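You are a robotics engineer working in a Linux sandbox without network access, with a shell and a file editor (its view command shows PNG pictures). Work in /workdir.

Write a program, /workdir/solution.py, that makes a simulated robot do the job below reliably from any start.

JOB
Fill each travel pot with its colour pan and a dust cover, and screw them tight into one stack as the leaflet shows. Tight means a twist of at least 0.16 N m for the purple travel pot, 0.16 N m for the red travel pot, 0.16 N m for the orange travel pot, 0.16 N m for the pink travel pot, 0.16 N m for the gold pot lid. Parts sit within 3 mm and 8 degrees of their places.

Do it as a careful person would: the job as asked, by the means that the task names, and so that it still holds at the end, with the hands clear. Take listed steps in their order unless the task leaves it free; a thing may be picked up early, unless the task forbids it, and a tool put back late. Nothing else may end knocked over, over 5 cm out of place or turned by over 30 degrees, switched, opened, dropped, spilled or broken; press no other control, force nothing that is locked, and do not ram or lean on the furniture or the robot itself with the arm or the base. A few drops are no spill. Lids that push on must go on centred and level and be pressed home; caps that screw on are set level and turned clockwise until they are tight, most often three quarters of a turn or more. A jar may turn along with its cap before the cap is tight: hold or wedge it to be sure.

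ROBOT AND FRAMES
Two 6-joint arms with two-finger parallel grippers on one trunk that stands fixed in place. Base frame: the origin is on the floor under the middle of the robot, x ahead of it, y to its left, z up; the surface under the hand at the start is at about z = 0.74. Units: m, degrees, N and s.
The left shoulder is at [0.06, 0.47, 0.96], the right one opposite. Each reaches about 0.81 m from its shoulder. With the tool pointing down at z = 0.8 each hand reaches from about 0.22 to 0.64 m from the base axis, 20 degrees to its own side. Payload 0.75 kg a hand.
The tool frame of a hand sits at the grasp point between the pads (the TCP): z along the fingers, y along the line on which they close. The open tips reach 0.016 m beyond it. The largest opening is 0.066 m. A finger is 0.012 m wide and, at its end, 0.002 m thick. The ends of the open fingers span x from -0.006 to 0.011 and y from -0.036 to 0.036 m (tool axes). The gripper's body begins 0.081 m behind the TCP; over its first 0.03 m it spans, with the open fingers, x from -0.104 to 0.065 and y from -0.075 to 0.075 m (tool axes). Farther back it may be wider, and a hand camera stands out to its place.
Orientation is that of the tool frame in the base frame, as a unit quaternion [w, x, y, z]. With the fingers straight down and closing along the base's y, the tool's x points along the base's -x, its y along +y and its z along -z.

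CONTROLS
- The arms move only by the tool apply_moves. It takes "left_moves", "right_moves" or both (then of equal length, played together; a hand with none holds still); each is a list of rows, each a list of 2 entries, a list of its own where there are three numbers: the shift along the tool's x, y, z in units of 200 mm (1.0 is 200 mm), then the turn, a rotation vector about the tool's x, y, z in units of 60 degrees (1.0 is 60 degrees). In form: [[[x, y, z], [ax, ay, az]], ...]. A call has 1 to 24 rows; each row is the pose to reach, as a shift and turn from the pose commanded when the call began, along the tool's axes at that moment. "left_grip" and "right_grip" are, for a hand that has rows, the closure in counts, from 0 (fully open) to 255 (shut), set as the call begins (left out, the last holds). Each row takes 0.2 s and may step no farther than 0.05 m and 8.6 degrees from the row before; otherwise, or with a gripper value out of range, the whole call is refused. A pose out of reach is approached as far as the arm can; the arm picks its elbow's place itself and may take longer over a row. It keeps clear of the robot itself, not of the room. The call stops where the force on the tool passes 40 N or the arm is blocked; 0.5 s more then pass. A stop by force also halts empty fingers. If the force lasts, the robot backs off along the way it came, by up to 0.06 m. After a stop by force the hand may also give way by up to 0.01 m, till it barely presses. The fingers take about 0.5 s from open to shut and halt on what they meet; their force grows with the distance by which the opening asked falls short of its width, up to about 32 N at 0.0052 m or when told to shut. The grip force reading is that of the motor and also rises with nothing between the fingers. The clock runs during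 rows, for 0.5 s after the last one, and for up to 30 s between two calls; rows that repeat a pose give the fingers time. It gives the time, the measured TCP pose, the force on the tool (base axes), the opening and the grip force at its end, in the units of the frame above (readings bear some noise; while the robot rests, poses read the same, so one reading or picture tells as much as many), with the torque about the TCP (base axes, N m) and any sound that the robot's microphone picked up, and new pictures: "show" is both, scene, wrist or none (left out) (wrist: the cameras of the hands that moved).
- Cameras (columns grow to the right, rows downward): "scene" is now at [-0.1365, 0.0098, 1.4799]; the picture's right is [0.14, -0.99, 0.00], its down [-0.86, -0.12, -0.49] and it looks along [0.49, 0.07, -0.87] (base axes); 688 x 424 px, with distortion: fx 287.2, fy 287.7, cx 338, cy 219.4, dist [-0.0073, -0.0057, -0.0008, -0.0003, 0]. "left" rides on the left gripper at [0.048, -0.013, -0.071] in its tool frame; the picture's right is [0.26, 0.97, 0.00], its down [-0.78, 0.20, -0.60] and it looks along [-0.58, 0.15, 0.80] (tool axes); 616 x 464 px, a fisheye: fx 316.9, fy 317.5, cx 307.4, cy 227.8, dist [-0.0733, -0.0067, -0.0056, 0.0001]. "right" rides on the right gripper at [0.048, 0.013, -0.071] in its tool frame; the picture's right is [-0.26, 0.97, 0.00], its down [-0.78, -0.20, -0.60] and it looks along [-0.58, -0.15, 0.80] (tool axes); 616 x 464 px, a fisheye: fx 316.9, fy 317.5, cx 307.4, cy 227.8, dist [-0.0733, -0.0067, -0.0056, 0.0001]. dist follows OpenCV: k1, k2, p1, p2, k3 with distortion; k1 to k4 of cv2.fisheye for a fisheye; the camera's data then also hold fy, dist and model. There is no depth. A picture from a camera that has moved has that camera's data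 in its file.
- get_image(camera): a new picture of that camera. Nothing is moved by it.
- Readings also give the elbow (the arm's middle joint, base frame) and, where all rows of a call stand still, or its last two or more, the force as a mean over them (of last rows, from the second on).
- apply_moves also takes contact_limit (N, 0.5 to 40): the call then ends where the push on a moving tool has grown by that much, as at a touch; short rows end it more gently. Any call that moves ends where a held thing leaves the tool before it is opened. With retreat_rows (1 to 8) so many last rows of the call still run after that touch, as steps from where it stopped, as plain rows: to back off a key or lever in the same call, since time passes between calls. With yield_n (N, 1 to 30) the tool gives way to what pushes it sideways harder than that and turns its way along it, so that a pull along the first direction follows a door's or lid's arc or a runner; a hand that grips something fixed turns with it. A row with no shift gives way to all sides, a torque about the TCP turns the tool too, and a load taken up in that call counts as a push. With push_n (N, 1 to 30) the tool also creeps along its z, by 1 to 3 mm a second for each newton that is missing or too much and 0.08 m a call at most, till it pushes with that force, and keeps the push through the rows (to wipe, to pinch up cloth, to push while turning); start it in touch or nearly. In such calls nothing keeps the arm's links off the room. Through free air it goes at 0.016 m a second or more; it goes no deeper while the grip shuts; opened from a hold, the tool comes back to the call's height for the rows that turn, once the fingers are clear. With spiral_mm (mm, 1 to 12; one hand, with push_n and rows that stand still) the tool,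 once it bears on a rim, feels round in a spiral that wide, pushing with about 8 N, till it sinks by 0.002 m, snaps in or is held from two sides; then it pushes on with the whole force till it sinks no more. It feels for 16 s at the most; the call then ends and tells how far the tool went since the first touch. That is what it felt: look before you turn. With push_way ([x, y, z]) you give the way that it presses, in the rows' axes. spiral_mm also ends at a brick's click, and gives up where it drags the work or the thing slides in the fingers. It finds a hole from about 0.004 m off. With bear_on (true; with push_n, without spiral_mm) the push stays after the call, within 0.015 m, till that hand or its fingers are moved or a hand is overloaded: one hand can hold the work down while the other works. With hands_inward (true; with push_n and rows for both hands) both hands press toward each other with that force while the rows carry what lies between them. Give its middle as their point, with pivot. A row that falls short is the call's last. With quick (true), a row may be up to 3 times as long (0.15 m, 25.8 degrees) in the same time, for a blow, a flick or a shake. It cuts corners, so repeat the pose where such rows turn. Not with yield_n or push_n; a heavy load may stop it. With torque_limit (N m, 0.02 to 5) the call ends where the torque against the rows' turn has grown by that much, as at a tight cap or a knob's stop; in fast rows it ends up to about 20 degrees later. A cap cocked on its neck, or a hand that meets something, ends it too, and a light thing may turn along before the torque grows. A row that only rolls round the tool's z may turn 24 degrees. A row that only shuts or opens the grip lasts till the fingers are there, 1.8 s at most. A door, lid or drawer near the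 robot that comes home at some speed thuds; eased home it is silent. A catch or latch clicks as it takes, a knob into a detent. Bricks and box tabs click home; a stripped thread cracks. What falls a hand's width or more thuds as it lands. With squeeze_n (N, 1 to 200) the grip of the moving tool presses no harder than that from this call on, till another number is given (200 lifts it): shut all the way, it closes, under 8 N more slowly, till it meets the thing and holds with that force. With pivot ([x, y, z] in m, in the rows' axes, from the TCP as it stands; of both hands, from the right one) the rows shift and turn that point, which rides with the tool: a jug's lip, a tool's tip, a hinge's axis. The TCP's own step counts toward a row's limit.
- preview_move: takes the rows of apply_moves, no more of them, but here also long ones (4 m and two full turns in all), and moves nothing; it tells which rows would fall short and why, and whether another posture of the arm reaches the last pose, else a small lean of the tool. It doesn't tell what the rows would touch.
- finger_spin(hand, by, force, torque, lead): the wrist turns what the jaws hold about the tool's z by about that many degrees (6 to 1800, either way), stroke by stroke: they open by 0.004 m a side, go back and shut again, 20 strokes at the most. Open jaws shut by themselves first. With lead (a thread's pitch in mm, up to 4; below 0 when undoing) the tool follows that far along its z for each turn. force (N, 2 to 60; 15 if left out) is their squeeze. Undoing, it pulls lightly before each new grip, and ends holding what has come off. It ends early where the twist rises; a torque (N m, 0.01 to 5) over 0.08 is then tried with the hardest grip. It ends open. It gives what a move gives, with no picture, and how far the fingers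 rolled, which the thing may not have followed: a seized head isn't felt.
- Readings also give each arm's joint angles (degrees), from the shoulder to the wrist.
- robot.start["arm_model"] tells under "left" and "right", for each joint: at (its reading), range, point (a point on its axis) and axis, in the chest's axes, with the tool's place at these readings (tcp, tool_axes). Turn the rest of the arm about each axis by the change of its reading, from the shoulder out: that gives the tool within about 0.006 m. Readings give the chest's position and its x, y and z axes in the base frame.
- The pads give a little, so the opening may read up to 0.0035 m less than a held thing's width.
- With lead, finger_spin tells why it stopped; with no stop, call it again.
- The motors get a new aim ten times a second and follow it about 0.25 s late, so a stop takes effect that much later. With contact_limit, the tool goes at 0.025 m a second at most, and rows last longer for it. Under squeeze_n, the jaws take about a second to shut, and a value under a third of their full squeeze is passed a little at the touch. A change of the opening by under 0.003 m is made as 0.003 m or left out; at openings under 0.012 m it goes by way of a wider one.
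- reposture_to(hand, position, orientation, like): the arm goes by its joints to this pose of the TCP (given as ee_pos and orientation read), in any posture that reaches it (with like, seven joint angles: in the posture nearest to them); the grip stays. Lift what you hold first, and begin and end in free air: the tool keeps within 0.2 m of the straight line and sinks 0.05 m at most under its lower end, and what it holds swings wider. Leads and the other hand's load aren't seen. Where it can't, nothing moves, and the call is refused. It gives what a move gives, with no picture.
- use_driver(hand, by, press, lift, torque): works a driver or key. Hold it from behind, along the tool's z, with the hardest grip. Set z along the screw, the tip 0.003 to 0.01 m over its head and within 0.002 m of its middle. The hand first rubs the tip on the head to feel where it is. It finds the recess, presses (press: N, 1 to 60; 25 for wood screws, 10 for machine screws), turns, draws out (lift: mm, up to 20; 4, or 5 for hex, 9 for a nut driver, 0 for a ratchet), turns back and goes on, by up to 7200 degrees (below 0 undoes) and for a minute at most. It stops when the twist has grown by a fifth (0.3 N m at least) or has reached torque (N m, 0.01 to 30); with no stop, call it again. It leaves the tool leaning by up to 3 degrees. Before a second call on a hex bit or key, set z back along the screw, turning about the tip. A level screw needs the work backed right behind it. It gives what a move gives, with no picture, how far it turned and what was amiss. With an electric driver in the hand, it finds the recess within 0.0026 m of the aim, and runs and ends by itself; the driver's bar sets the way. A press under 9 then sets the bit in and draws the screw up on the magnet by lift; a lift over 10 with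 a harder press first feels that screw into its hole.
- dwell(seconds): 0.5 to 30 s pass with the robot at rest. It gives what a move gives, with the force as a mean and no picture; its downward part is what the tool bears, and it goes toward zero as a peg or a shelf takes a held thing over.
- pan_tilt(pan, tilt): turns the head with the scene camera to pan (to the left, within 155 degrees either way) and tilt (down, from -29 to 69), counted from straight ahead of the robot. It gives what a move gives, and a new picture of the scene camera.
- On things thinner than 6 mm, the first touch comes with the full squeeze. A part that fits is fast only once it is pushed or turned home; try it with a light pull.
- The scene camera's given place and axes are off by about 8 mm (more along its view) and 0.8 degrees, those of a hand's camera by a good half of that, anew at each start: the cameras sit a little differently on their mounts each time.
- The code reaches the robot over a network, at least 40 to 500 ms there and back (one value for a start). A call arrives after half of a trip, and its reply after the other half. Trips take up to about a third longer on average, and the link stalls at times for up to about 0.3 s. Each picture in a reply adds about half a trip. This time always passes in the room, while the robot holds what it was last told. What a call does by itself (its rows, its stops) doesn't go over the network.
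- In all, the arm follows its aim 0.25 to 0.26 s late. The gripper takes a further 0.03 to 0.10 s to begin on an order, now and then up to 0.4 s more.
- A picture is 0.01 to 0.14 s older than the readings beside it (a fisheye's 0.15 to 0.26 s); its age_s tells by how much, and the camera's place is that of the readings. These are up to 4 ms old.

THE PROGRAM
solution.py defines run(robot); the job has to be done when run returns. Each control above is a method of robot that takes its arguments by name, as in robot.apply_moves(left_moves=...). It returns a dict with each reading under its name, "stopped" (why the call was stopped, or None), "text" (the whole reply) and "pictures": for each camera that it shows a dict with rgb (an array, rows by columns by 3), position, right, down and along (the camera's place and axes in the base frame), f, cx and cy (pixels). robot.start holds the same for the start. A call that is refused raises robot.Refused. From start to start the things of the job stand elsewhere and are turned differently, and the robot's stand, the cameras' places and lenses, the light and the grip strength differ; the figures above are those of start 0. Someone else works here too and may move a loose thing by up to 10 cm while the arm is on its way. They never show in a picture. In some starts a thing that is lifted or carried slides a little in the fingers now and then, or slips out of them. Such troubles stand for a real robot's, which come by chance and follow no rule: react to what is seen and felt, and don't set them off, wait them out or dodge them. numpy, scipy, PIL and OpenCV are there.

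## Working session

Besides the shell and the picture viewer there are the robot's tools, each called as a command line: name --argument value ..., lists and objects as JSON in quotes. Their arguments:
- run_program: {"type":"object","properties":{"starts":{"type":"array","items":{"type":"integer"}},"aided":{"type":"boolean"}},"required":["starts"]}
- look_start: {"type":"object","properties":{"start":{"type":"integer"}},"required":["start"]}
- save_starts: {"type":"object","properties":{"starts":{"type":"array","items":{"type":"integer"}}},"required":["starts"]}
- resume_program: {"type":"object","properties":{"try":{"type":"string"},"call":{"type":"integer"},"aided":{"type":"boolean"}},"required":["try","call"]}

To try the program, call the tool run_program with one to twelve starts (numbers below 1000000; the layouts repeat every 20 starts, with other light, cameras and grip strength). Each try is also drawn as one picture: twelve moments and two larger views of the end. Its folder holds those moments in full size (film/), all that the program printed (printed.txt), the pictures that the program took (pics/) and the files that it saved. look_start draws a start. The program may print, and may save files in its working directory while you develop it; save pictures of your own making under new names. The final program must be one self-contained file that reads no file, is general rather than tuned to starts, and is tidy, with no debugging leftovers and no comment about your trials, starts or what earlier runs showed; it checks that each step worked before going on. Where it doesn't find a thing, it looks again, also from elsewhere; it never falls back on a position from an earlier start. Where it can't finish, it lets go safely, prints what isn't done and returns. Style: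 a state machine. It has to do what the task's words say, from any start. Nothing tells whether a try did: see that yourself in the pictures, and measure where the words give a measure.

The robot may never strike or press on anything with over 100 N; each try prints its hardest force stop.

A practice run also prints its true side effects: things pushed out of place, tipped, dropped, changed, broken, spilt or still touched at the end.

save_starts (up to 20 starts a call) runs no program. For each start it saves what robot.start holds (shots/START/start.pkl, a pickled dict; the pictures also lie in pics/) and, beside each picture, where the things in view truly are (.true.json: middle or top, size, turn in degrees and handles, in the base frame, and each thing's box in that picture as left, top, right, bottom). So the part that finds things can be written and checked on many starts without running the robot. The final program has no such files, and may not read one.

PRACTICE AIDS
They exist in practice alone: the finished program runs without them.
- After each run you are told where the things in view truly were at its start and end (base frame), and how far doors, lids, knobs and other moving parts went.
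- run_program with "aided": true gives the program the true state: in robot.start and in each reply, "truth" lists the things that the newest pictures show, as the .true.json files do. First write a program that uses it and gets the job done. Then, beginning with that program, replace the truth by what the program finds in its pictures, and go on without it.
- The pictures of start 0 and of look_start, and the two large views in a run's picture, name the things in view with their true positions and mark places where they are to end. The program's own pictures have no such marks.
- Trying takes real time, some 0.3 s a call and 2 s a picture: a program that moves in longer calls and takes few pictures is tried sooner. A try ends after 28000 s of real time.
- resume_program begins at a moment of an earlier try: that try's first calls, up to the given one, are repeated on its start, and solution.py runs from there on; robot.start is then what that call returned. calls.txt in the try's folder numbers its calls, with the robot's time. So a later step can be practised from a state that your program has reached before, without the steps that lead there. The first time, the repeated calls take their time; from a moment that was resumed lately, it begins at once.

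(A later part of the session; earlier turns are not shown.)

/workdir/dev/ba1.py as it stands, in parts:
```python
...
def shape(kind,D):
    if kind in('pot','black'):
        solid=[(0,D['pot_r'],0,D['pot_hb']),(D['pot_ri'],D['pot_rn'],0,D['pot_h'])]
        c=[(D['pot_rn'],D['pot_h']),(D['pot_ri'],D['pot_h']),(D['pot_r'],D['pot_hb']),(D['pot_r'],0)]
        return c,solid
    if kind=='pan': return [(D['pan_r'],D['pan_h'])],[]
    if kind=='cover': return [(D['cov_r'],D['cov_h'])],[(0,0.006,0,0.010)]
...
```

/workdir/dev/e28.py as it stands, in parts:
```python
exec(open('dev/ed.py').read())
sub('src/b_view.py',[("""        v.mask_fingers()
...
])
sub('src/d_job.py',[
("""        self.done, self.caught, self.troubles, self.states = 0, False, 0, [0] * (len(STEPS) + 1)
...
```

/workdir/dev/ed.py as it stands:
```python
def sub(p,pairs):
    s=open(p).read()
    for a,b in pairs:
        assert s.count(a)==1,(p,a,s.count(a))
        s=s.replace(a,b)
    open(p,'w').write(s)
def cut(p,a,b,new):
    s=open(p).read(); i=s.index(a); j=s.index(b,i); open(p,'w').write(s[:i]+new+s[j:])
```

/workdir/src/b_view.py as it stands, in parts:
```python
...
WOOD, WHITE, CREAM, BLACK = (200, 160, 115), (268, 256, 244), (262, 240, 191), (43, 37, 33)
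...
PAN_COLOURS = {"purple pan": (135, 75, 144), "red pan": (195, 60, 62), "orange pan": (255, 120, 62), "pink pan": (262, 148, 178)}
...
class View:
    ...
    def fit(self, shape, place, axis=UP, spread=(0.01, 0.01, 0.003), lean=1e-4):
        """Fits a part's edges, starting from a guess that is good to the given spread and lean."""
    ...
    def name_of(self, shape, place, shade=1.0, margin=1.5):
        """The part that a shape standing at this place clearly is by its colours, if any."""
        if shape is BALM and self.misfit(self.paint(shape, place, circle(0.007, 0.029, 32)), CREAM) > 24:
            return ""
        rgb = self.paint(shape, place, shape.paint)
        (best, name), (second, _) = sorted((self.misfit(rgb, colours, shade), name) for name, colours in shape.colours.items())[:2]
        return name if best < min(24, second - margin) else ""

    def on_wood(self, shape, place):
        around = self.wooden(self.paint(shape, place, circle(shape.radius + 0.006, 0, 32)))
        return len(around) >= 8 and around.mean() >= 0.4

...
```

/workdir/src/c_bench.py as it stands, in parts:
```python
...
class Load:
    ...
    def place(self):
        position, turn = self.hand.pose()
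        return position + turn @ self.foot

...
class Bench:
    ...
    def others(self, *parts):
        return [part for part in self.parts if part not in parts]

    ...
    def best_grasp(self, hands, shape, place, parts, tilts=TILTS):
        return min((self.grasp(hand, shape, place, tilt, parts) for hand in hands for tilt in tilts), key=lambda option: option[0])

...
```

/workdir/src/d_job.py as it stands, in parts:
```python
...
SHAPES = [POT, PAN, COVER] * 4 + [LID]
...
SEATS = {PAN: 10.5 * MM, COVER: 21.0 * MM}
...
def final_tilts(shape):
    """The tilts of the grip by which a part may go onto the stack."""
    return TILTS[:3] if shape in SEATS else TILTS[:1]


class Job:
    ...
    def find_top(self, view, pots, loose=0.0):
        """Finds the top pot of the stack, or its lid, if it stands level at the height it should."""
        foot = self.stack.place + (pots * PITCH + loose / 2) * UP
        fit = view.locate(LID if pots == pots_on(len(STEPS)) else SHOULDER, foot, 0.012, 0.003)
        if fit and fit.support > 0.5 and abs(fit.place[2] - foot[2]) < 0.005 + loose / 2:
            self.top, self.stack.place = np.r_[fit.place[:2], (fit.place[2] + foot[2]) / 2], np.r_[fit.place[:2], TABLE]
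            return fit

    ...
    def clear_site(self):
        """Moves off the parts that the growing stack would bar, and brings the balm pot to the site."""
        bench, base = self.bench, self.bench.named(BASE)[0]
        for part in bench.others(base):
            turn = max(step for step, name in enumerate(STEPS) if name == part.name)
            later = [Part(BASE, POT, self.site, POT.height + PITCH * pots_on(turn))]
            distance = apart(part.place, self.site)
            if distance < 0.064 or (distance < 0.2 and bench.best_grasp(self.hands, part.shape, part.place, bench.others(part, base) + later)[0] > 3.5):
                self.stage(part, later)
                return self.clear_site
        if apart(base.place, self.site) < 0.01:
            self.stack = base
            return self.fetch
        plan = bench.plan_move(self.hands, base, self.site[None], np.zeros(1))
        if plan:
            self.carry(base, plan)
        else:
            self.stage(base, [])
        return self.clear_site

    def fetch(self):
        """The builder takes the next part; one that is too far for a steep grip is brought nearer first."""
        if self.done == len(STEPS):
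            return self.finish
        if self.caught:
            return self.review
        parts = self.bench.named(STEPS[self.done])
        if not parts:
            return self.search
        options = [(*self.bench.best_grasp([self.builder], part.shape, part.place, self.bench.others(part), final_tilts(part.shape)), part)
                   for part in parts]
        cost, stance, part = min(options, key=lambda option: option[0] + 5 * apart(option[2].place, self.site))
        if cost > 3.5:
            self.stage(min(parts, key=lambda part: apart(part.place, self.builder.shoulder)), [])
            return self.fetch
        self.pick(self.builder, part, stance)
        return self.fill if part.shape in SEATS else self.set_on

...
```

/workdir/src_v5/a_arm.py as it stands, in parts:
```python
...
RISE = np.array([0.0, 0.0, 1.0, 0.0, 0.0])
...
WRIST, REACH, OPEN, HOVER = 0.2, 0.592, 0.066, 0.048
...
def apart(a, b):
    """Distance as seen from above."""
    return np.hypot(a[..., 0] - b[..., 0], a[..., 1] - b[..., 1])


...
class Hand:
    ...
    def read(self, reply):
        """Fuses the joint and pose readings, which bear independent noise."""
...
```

View /workdir/view/a.png

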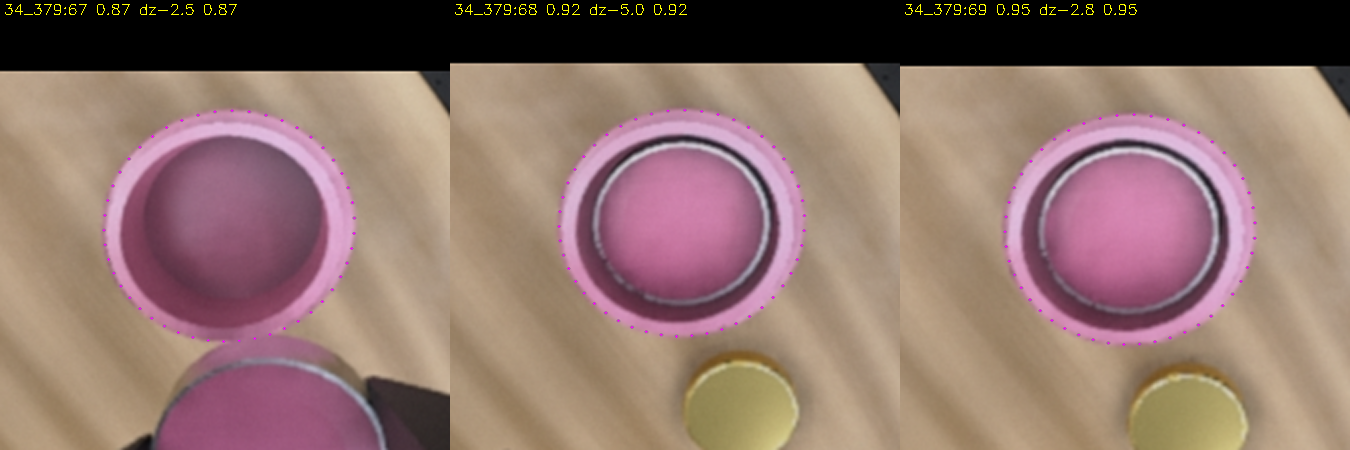

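```bash
cd /workdir && cat src/a_arm.py
```

```text
import cv2
import numpy as np
from scipy import ndimage

DEG, MM = np.pi / 180, 0.001
UP = np.array([0.0, 0.0, 1.0])
RISE = np.array([0.0, 0.0, 1.0, 0.0, 0.0])
TABLE = 0.74
JOINTS = [0, 1, 3, 4, 5, 6]
WRIST, REACH, OPEN, HOVER = 0.2, 0.592, 0.066, 0.048

# Balls (x, y, z, radius) that cover a finger, counted from its inner face, and the rest of the hand.
FINGER_BALLS = MM * np.array([[1 + side * x, y, z, radius] for side in (-1, 1) for x, y, z, radius in (
    (3, 1, 14, 2), (4, 3, 7, 3.5), (5, 5, -3, 5.5), (8, 10, -18, 9), (8, 16, -42, 14), (8, 31, -44, 13), (12, 25, -64, 19))])
BODY_BALLS = MM * np.array([[x, y, -97, 17] for x in (-20, 0, 20) for y in (-59, -30, 0, 30, 59)] + [
    [-83, -6, -108, 22], [-83, 6, -108, 22], [-55, 0, -112, 22], [47, -13, -79, 19], [47, 13, -79, 19], [45, 0, -103, 22],
    [0, 0, -135, 45], [0, 0, -170, 45], [0, 0, -205, 45]])


def rot(vector):
    return cv2.Rodrigues(np.asarray(vector, float))[0]


def rotvec(matrix):
    v = 0.5 * np.array([matrix[2, 1] - matrix[1, 2], matrix[0, 2] - matrix[2, 0], matrix[1, 0] - matrix[0, 1]])
    s, c = np.linalg.norm(v), 0.5 * (np.trace(matrix) - 1)
    if c < -0.99:
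        return cv2.Rodrigues(matrix)[0].ravel()
    return v if s < 1e-9 else v * np.arctan2(s, c) / s


def from_quaternion(q):
    v = np.asarray(q[1:], float)
    s = np.linalg.norm(v)
    return rot(v * 2 * np.arctan2(s, q[0]) / max(s, 1e-12))


def to_quaternion(matrix):
    v = rotvec(matrix)
    angle = np.linalg.norm(v)
    return [float(np.cos(angle / 2))] + (v * np.sin(angle / 2) / max(angle, 1e-12)).tolist()


def nearest_rotation(matrix):
    u, _, vt = np.linalg.svd(matrix)
    return u @ vt


def cross(a, b):
    return a[..., [1, 2, 0]] * b[..., [2, 0, 1]] - a[..., [2, 0, 1]] * b[..., [1, 2, 0]]


def unit(vectors):
    return vectors / np.linalg.norm(vectors, axis=-1, keepdims=True)


def apart(a, b):
    """Distance as seen from above."""
    return np.hypot(a[..., 0] - b[..., 0], a[..., 1] - b[..., 1])


class Trouble(Exception):
    pass


class Hand:
    """One arm. A stance is [x, y, z, swing, tilt]: the true place of the TCP, the turn about the vertical
    counted from the line out of the shoulder, and the outward lean about the closing axis, in degrees."""

    def __init__(self, robot, name):
        self.robot, self.name = robot, name
        start = robot.start
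        model = start["arm_model"][name]
        chest = np.array(start["chest position"])
        self.zero = np.array(model["at"])[JOINTS] * DEG
        self.limits = np.array(model["range"])[JOINTS] * DEG
        axes = np.array(model["axis"])[JOINTS]
        self.axes = axes / np.linalg.norm(axes, axis=1, keepdims=True)
        self.points = np.array(model["point"])[JOINTS] + chest
        self.tcp = np.array(model["tcp"]) + chest
        self.tool = nearest_rotation(np.array(model["tool_axes"]).T)
        self.shoulder = self.points[1]
        self.side = np.sign(self.shoulder[1])
        self.error = np.zeros(15)
        self.finger_fit = self.load = None
        self.play = np.zeros((6, 2))
        self.play_cov = np.tile(np.diag([0.15, 0.06]) ** 2 * DEG ** 2, (6, 1, 1))
        self.read(start)
        self.aim = self.q + self.band(self.q)[0] / 2
        picture, (p, r) = start["pictures"][name], self.pose()
        lens = nearest_rotation(np.array([picture["right"], picture["down"], picture["along"]]).T)
        self.nominal_mount = r.T @ (picture["position"] - p), r.T @ lens

    def chain(self, q):
        turn, shift = np.eye(3), np.zeros(3)
        axes, points = np.empty((6, 3)), np.empty((6, 3))
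        for j, angle in enumerate(q - self.zero):
            axes[j], points[j] = turn @ self.axes[j], turn @ self.points[j] + shift
            turn = turn @ rot(self.axes[j] * angle)
            shift = points[j] - turn @ self.points[j]
        return turn @ self.tcp + shift, turn @ self.tool, axes, points

    def solve(self, position, turn, q):
        for _ in range(25):
            p, r, axes, points = self.chain(q)
            miss = np.r_[position - p, 0.2 * rotvec(turn @ r.T)]
            if np.abs(miss).max() < 2e-6:
                return q
            jac = np.hstack([cross(axes, p - points), 0.2 * axes]).T
            step = np.linalg.solve(jac.T @ jac + 1e-7 * np.eye(6), jac.T @ miss)
            q = q + step * min(1.0, 0.35 / np.abs(step).max())
        raise Trouble("out of reach")

    def read(self, reply):
        """Fuses the joint and pose readings, which bear independent noise."""
        self.reply = reply
        q = np.array(reply[self.name + "_joint angles"])[JOINTS] * DEG
        p, r, axes, points = self.chain(q)
        seen = from_quaternion(reply[self.name + "_orientation"])
        miss = np.r_[(reply[self.name + "_ee_pos"] - p) / 2e-4, rotvec(seen @ r.T) / 2e-3]
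        jac = np.hstack([cross(axes, p - points) / 2e-4, axes / 2e-3]).T
        self.q = q + np.linalg.solve(jac.T @ jac + np.eye(6) / 6e-4 ** 2, jac.T @ miss)
        self.width = reply[self.name + "_gripper_width"]

    def pose(self, q=None):
        p, r, _, _ = self.chain((self.q if q is None else q) + self.error[:6])
        return p + self.error[6:9], r

    def mount(self, error=None):
        error = self.error[9:] if error is None else error
        return self.nominal_mount[0] + error[:3], rot(error[3:]) @ self.nominal_mount[1]

    def bearing(self, place):
        return np.arctan2(place[..., 1] - self.shoulder[1], place[..., 0] - self.shoulder[0])

    def attitude(self, stance):
        heading, tilt = self.bearing(stance) + stance[..., 3] * DEG, stance[..., 4:] * DEG
        out = np.stack([np.cos(heading), np.sin(heading), 0 * heading], axis=-1)
        return np.stack([-np.cos(tilt) * out - np.sin(tilt) * UP, cross(UP, out), np.sin(tilt) * out - np.cos(tilt) * UP], axis=-1)

    def bringing(self, point, place, swing, tilt):
        """The stances that bring a point of the tool frame to a place."""
        stance = np.stack(np.broadcast_arrays(*np.moveaxis(place, -1, 0), swing, tilt), axis=-1)
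        for _ in range(2):
            stance[..., :3] = place - self.attitude(stance) @ point
        return stance

    def stretch(self, stance):
        """The line from the shoulder to the wrist."""
        return stance[..., :3] - WRIST * self.attitude(stance)[..., 2] - self.shoulder - self.error[6:9]

    def reaches(self, stance):
        return np.linalg.norm(self.stretch(stance), axis=-1) < REACH

    def strain(self, stance):
        """A cost for a nearly straight arm, which places the hand poorly."""
        return (np.maximum(np.linalg.norm(self.stretch(stance), axis=-1) - 0.555, 0) / 0.0125) ** 2

    def drawn_in(self, stance):
        """The stances, brought nearer to the shoulder where they are out of reach."""
        line = self.stretch(stance) * [1, 1, 0]
        share = np.sqrt((REACH + 0.006) ** 2 - self.stretch(stance)[..., 2:] ** 2) / np.linalg.norm(line, axis=-1, keepdims=True)
        return np.concatenate([stance[..., :3] - line * np.maximum(1 - share, 0), stance[..., 3:]], axis=-1)

    def balls(self, stance, width):
        """Middles and radii of the balls that cover the hand and the foot of its load."""
        finger = FINGER_BALLS + [0, width / 2, 0, 0]
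        balls = np.vstack([finger, finger * [1, -1, 1, 1], BODY_BALLS, *([self.load.balls()] if self.load else [])])
        return stance[..., None, :3] + balls[:, :3] @ np.swapaxes(self.attitude(stance), -1, -2), balls[:, 3]

    def stance(self):
        p, r = self.pose()
        swing = (np.arctan2(-r[0, 1], r[1, 1]) - self.bearing(p)) / DEG
        expected = self.side * self.q[5] / DEG
        swing = expected + (swing - expected + 180) % 360 - 180
        return np.r_[p, swing, np.arctan2(-r[2, 0], -r[2, 2]) / DEG]

    def joints(self, stance, near=None, spare=0.3 * DEG):
        if near is None:
            out = np.clip((np.linalg.norm(self.stretch(stance)) - 0.33) / 0.25, 0, 1)
            near = DEG * np.array([-self.side * self.bearing(stance) / DEG, 60 * out - 20, 130 - 60 * out, 0,
                                   70 - stance[4] - 25 * (stance[4] > 60), self.side * stance[3]])
        q = self.solve(stance[:3] - self.error[6:9], self.attitude(stance), near + self.error[:6]) - self.error[:6]
        if (q < self.limits[:, 0] + spare).any() or (q > self.limits[:, 1] - spare).any():
            raise Trouble("a joint is at its end")
        return q

    def can_take(self, stance):
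        """Whether the joints allow a stance, with the wrist well bent and clear of the robot's front."""
        try:
            q = self.joints(stance, spare=2.5 * DEG)
        except Trouble:
            return False
        wrist = self.chain(q)[3][4]
        return np.sign(60 - stance[4]) * q[4] > 14 * DEG and abs(q[3]) < 80 * DEG and wrist[0] + 0.6 * (wrist[2] - 0.82) > 0.225

    def band(self, q):
        """Middle and half width of the dead band of each joint (aim minus angle); both grow with its load."""
        p, r, axes, points = self.chain(q)
        masses = np.array([1.4, 1.0, 1.1])
        centres = np.array([(points[1] + points[2]) / 2, (points[2] + points[4]) / 2, p - 0.125 * r[:, 2]])
        load = [masses[k:] @ cross(centres[k:] - points[j], -UP) @ axes[j] for k, j in enumerate((1, 2, 4))]
        middle = np.array([0, -1.12 * load[0], -0.9 * load[1], 0, -1.0 * load[2], 0])
        half = np.array([0.18, 0.12 + 0.72 * abs(load[0]), abs(load[1]), 0.17, 0.26, 0.18])
        return middle * DEG + self.play[:, 0], half * DEG + self.play[:, 1]

    def learn_play(self, miss, way):
        for j in np.flatnonzero(way * (abs(miss) < 1.0 * DEG)):
            self.play_cov[j] += np.diag([0.015, 0.004]) ** 2 * DEG ** 2
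            row = np.array([1.0, way[j]])
            gain = self.play_cov[j] @ row / (row @ self.play_cov[j] @ row + (0.12 * DEG) ** 2)
            self.play[j] += gain * miss[j]
            self.play_cov[j] -= np.outer(gain, row @ self.play_cov[j])

    def resume(self, reply, aim):
        self.read(reply)
        self.aim = aim
        if reply["stopped"] or "out of reach" in reply["text"]:
            self.aim = self.q.copy()
            self.play_cov[:, 0, 0] += (0.2 * DEG) ** 2
            raise Trouble(reply["stopped"] or "out of reach")

    def send(self, aims, width=None, picture=False):
        """Plays joint aims as rows, in as many calls as they need."""
        poses, steps = [self.chain(self.aim)[:2]], [self.aim]
        for aim in aims:
            (p0, r0), (p1, r1), last = poses[-1], self.chain(aim)[:2], steps[-1]
            count = int(max(np.linalg.norm(p1 - p0) / 0.045, np.linalg.norm(rotvec(r0.T @ r1)) / (8.0 * DEG))) + 1
            for k in range(1, count + 1):
                steps.append(last + (aim - last) * k / count)
                poses.append(self.chain(steps[-1])[:2])
        options = {} if width is None else {self.name + "_grip": round(255 * (1 - min(width / OPEN, 1)))}
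        for batch in np.array_split(np.arange(1, len(steps)), (len(steps) + 22) // 24):
            p0, r0 = poses[batch[0] - 1]
            options[self.name + "_moves"] = [[(r0.T @ (p - p0) / 0.2).tolist(), (rotvec(r0.T @ r) / (60 * DEG)).tolist()]
                                             for p, r in poses[batch[0]:batch[-1] + 1]]
            if picture and batch[-1] == len(steps) - 1:
                options["show"] = "wrist"
            self.resume(self.robot.apply_moves(**options), steps[batch[-1]])

    def grip(self, width, picture=False):
        self.send([self.aim], width, picture)

    def holds(self, width):
        return -0.004 < self.width - width < 0.002

    def go(self, *stances, speed=0.15, free=True, **options):
        """Moves through stances with a gentle start and end. Each joint is led by its dead band, and is left in the
        middle of the band."""
        way_points = np.vstack([self.stance(), *stances])
        steps = np.diff(way_points, axis=0)
        lengths = np.r_[0, np.cumsum(np.maximum(np.linalg.norm(steps[:, :3], axis=1), np.linalg.norm(steps[:, 3:], axis=1) * speed / 36))]
        count = int(np.ceil(max(lengths[-1] / speed * 7, 16 * np.sqrt(lengths[-1]), 1)))
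        begin, q, at, way, aims = self.q, self.q, self.q, np.zeros(6), []
        for t in np.arange(1, count + 1) / count:
            q = self.joints(np.array([np.interp(lengths[-1] * t * t * (3 - 2 * t), lengths, c) for c in way_points.T]), q)
            middle, half = self.band(q)
            moves = np.abs(q - at) > 0.025 * DEG
            way, at = np.where(moves, np.sign(q - at), way), np.where(moves, q, at)
            aims.append(at + middle + way * half)
        self.send(aims + aims[-1:] * 2 + [at + middle], **options)
        if free:
            self.learn_play(at - self.q, way * (np.abs(self.q - begin) > 0.6 * DEG))

    def press(self, depth):
        """Bears straight down, as hard as the soft joints do at that depth below what is touched."""
        p, _, axes, points = self.chain(self.q)
        lever = cross(axes, p - points)[:, 2] * [0, 1, 1, 0, 0, 0]
        middle, half = self.band(self.q)
        aim = self.q + middle - lever * depth / (lever @ lever) - np.sign(lever * depth) * half * [0, 1, 0, 0, 0, 0]
        self.send([aim] * 2)

    def roll(self, angle, step=23):
        """Turns the last joint alone, clockwise as seen from above. Gives the degrees by which it stays behind."""
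        count, way = int(np.ceil(abs(angle) / step)), np.sign(self.axes[5] @ self.tool[:, 2])
        rows = [[[0, 0, 0], [0, 0, float(angle / 60 * min(k / count, 1))]] for k in range(1, count + 2)]
        self.resume(self.robot.apply_moves(**{self.name + "_moves": rows}), self.aim + way * angle * DEG * np.eye(6)[5])
        return way * (self.aim - self.q)[5] / DEG

    def settle(self, stance, sideways, upward, tries=5):
        """Goes to a stance and corrects until it is met."""
        for _ in range(tries):
            miss = self.pose()[0] - stance[:3]
            if np.linalg.norm(miss[:2]) < sideways and abs(miss[2]) < upward:
                return
            self.go(stance)

    def way_out(self, stance):
        """Stances that lead a level hand back from what it holds, upward, and then toward its own side."""
        way = [stance + np.r_[rise * UP - back * self.attitude(stance)[:, 2], 0, 0] for back, rise in (
            (0, 0), (0.022, 0), (0.045, 0), (0.065, 0.025), (0.085, 0.05), (0.085, 0.11))]
        way[-1][:3] = self.shoulder + rot(self.side * 20 * DEG * UP) @ (way[-1][:3] - self.shoulder)
        return np.array(way)

    def swing_to(self, stance):
        """A free move by the joints, which also makes the commanded pose known exactly."""
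        q = self.joints(stance)
        aim = q + self.band(q)[0]
        p, r, _, _ = self.chain(aim)
        self.resume(self.robot.reposture_to(hand=self.name, position=p.tolist(), orientation=to_quaternion(r),
                                            like=np.insert(aim / DEG, 2, 0.0).tolist()), aim)
```

```bash
cd /workdir && python3 - <<'EOF'
exec(open('dev/ed.py').read())
sub('src/d_job.py',[("abs(fit.place[2] - foot[2]) < 0.005 + loose / 2","abs(fit.place[2] - foot[2]) < 0.007 + loose / 2")])
EOF
./mk.sh; awk 'length>135{print FILENAME":"FNR": "length": "$0}' src/*.py; cat runs/03[4]_*/trace.txt runs/028*/trace.txt | grep -o "\] \['.*" | cut -c1-120 | sed 's/[0-9.]\+/N/g' | sort | uniq -c | sort -rn | head; python3 dev/sum.py 034_ TIGHTEN | grep TIGHTEN | awk '{print $NF}' | sort -n | tr '\n' ' '
```

```text
1412 solution.py
src/a_arm.py:252: 138:         lengths = np.r_[0, np.cumsum(np.maximum(np.linalg.norm(steps[:, :3], axis=1), np.linalg.norm(steps[:, 3:], axis=1) * speed / 36))]
src/b_view.py:92: 137: COVER = Shape([(0, 18.55, 0, 1), (0, 6, 0, 10)], [(18.55, 1, 0)], [(15, 1)], {"cover": WHITE, "": [*PAN_COLOURS.values()]}, (11, 3.5, 4))
src/b_view.py:224: 136:         scores = (np.clip(contrast, 0, min(40, 46 / self.gain[1])) * shown).sum(axis=1) / np.maximum(shown.sum(axis=1), 0.6 * len(arms))
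src/b_view.py:284: 142:                 fit = self.on_wood(shape, place) and self.name_of(shape, place) and self.fit(shape, place, spread=(0.01, 0.01, height_spread))
src/c_bench.py:160: 138:         room = np.minimum(self.room(hand, column, shape.opening, parts).min(axis=1), self.room(hand, stances + HOVER * RISE, OPEN, parts))
src/d_job.py:365: 152:             if distance < 0.064 or (distance < 0.2 and bench.best_grasp(self.hands, part.shape, part.place, bench.others(part, base) + later)[0] > 3.5):
src/d_job.py:387: 139:         options = [(*self.bench.best_grasp([self.builder], part.shape, part.place, self.bench.others(part), final_tilts(part.shape)), part)
src/d_job.py:548: 147:         parts += [old for old in before if old.name in missing and old.name != needed and all(apart(old.place, new.place) > 0.03 for new in parts)]
3.3 3.4 3.4 3.4 3.4 3.4 3.5 3.5 3.6 3.6 3.6 3.6 3.7 3.7 3.8 3.8 3.8 3.8 3.9 3.9 3.9 3.9 4.1 4.2 4.2 4.2 4.4 4.5 4.5 4.5 4.8 4.9 5.2 5.2 5.6 5.7 6.2 6.4 6.5 6.6 
```

```bash
cd /workdir && python3 - <<'EOF'
exec(open('dev/ed.py').read())
sub('src/a_arm.py',[("""        lengths = np.r_[0, np.cumsum(np.maximum(np.linalg.norm(steps[:, :3], axis=1), np.linalg.norm(steps[:, 3:], axis=1) * speed / 36))]
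""","""        shifts, turns = np.linalg.norm(steps[:, :3], axis=1), np.linalg.norm(steps[:, 3:], axis=1)
        lengths = np.r_[0, np.cumsum(np.maximum(shifts, turns * speed / 36))]
"""),
("import cv2\n",'''"""Fills the travel pots and screws them into one stack: one hand builds it, the other holds it while a joint is tightened."""

import cv2
''')])
sub('src/b_view.py',[('''[(15, 1)], {"cover": WHITE, "": [*PAN_COLOURS.values()]}, (11, 3.5, 4))''','''[(15, 1)],
              {"cover": WHITE, "": list(PAN_COLOURS.values())}, (11, 3.5, 4))'''),
("""        scores = (np.clip(contrast, 0, min(40, 46 / self.gain[1])) * shown).sum(axis=1) / np.maximum(shown.sum(axis=1), 0.6 * len(arms))
""","""        contrast = np.clip(contrast, 0, min(40, 46 / self.gain[1]))
        scores = (contrast * shown).sum(axis=1) / np.maximum(shown.sum(axis=1), 0.6 * len(arms))
"""),
("""                fit = self.on_wood(shape, place) and self.name_of(shape, place) and self.fit(shape, place, spread=(0.01, 0.01, height_spread))
""","""                likely = self.on_wood(shape, place) and self.name_of(shape, place)
                fit = likely and self.fit(shape, place, spread=(0.01, 0.01, height_spread))
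""")])
sub('src/c_bench.py',[("""        room = np.minimum(self.room(hand, column, shape.opening, parts).min(axis=1), self.room(hand, stances + HOVER * RISE, OPEN, parts))
""","""        room = self.room(hand, column, shape.opening, parts).min(axis=1)
        room = np.minimum(room, self.room(hand, stances + HOVER * RISE, OPEN, parts))
""")])
sub('src/d_job.py',[("""            distance = apart(part.place, self.site)
            if distance < 0.064 or (distance < 0.2 and bench.best_grasp(self.hands, part.shape, part.place, bench.others(part, base) + later)[0] > 3.5):
""","""            distance, around = apart(part.place, self.site), bench.others(part, base) + later
            if distance < 0.064 or (distance < 0.2 and bench.best_grasp(self.hands, part.shape, part.place, around)[0] > 3.5):
"""),
("""        options = [(*self.bench.best_grasp([self.builder], part.shape, part.place, self.bench.others(part), final_tilts(part.shape)), part)
                   for part in parts]
""","""        shape, tilts = SHAPES[self.done], final_tilts(SHAPES[self.done])
        options = [(*self.bench.best_grasp([self.builder], shape, part.place, self.bench.others(part), tilts), part) for part in parts]
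"""),
("return self.fill if part.shape in SEATS else self.set_on","return self.fill if shape in SEATS else self.set_on"),
("""        parts += [old for old in before if old.name in missing and old.name != needed and all(apart(old.place, new.place) > 0.03 for new in parts)]
""","""        unseen = [old for old in before if old.name in missing and old.name != needed]
        parts += [old for old in unseen if all(apart(old.place, new.place) > 0.03 for new in parts)]
""")])
EOF
./mk.sh; awk 'length>135{print FILENAME":"FNR": "length}' src/*.py; sed -n 1,50p src/b_view.py; python3 - <<'EOF'
import ast,builtins
src=open('/workdir/solution.py').read(); t=ast.parse(src)
defs=set(dir(builtins)); used=set(); attrs=set(); meths=set()
for n in ast.walk(t):
    if isinstance(n,ast.Name): (used if isinstance(n.ctx,ast.Load) else defs).add(n.id)
    elif isinstance(n,(ast.FunctionDef,ast.ClassDef)): defs.add(n.name); meths.add(n.name)
    elif isinstance(n,ast.arg): defs.add(n.arg)
    elif isinstance(n,ast.alias): defs.add(n.asname or n.name)
    elif isinstance(n,ast.ExceptHandler) and n.name: defs.add(n.name)
    elif isinstance(n,ast.Attribute) and isinstance(n.ctx,ast.Load): attrs.add(n.attr)
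print('undefined',used-defs); print('unused',(defs-set(dir(builtins)))-used-attrs)
EOF
```

```text
1420 solution.py


# Colours in a light in which the table's wood has its usual one; those of the pots are of their inner walls.
WOOD, WHITE, CREAM, BLACK = (200, 160, 115), (268, 256, 244), (262, 240, 191), (43, 37, 33)
POT_COLOURS = {"purple pot": (55, 20, 68), "red pot": (99, 7, 10), "orange pot": (138, 51, 6), "pink pot": (146, 67, 84)}
PAN_COLOURS = {"purple pan": (135, 75, 144), "red pan": (195, 60, 62), "orange pan": (255, 120, 62), "pink pan": (262, 148, 178)}
LID_COLOURS = {"lid": [(220, 188, 107), (300, 290, 235), (310, 310, 315)], "": (205, 160, 108)}
LIGHT, GLARE = np.mgrid[-0.4:0.5:0.06, -10:100:10].reshape(2, -1, 1)

# One finger in the tool frame as x, y beyond its inner face, z.
FINGER_EDGES = MM * np.array([[[-2.14, 0.09, 14.2], [-27.22, 7.09, -55.9]], [[4.98, -0.14, 16.1], [-4.19, 0.13, 15.8]],
                              [[8.83, 3.4, 13.3], [15.36, 17.46, -19.1]]])
FINGER_OUTLINE = MM * np.array([[-4.5, 0, 16], [7, 0, 16.5], [9, 3.4, 13.3], [15.4, 17.5, -19], [18, 23, -33], [19, 41, -34],
                                [21, 44, -47], [5, 60, -80], [-33, 8, -72]])


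def circle(radius, height, count):
    angle = np.arange(count) * 2 * np.pi / count
    return np.stack([radius * np.cos(angle), radius * np.sin(angle), np.full(count, height)], axis=1)


def sample(image, pixels):
    if pixels.ndim == 2:
        return sample(image, pixels[None])[0]
    return cv2.remap(image, pixels.astype(np.float32), None, cv2.INTER_LINEAR)


def greyness(rgb):
    return 200 * rgb.min(axis=-1) / (rgb.max(axis=-1) + 10)


def balance(image):
    """The gain that gives the table's wood its usual colour. Paper is paler, the floor darker, and its red may be burnt out."""
    rgb = np.vstack([image[::4, ::4].reshape(-1, 3) + 0.01, WOOD])
    (red, green, _), cast = rgb.T, rgb / rgb[:, 1:2]
    wood = (abs(cast[:, 2] - 0.74) < 0.14) & (red > np.minimum(1.05 * green, 250)) & (red < 1.42 * green)
    wood &= cast[:, 2] < np.percentile(cast[wood, 2], 15) + 0.08
    wood &= green > 0.6 * np.percentile(green[wood], 90)
    return WOOD / np.median(cast[wood & (red < 250)], axis=0) / np.median(green[wood])


def lattice(span, way, other_span, other_way, step=0.0008):
    a, b = np.meshgrid(np.arange(-span, span, step), np.arange(-other_span, other_span, step))
    return np.outer(a, way) + np.outer(b, other_way)


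def upright(axis):
    """A frame whose third axis is the given one."""
    side = unit(cross(axis, np.array([1.0, 0, 0])))
    return np.array([cross(side, axis), side, axis]).T
undefined set()
unused {'_', '__init__'}
```

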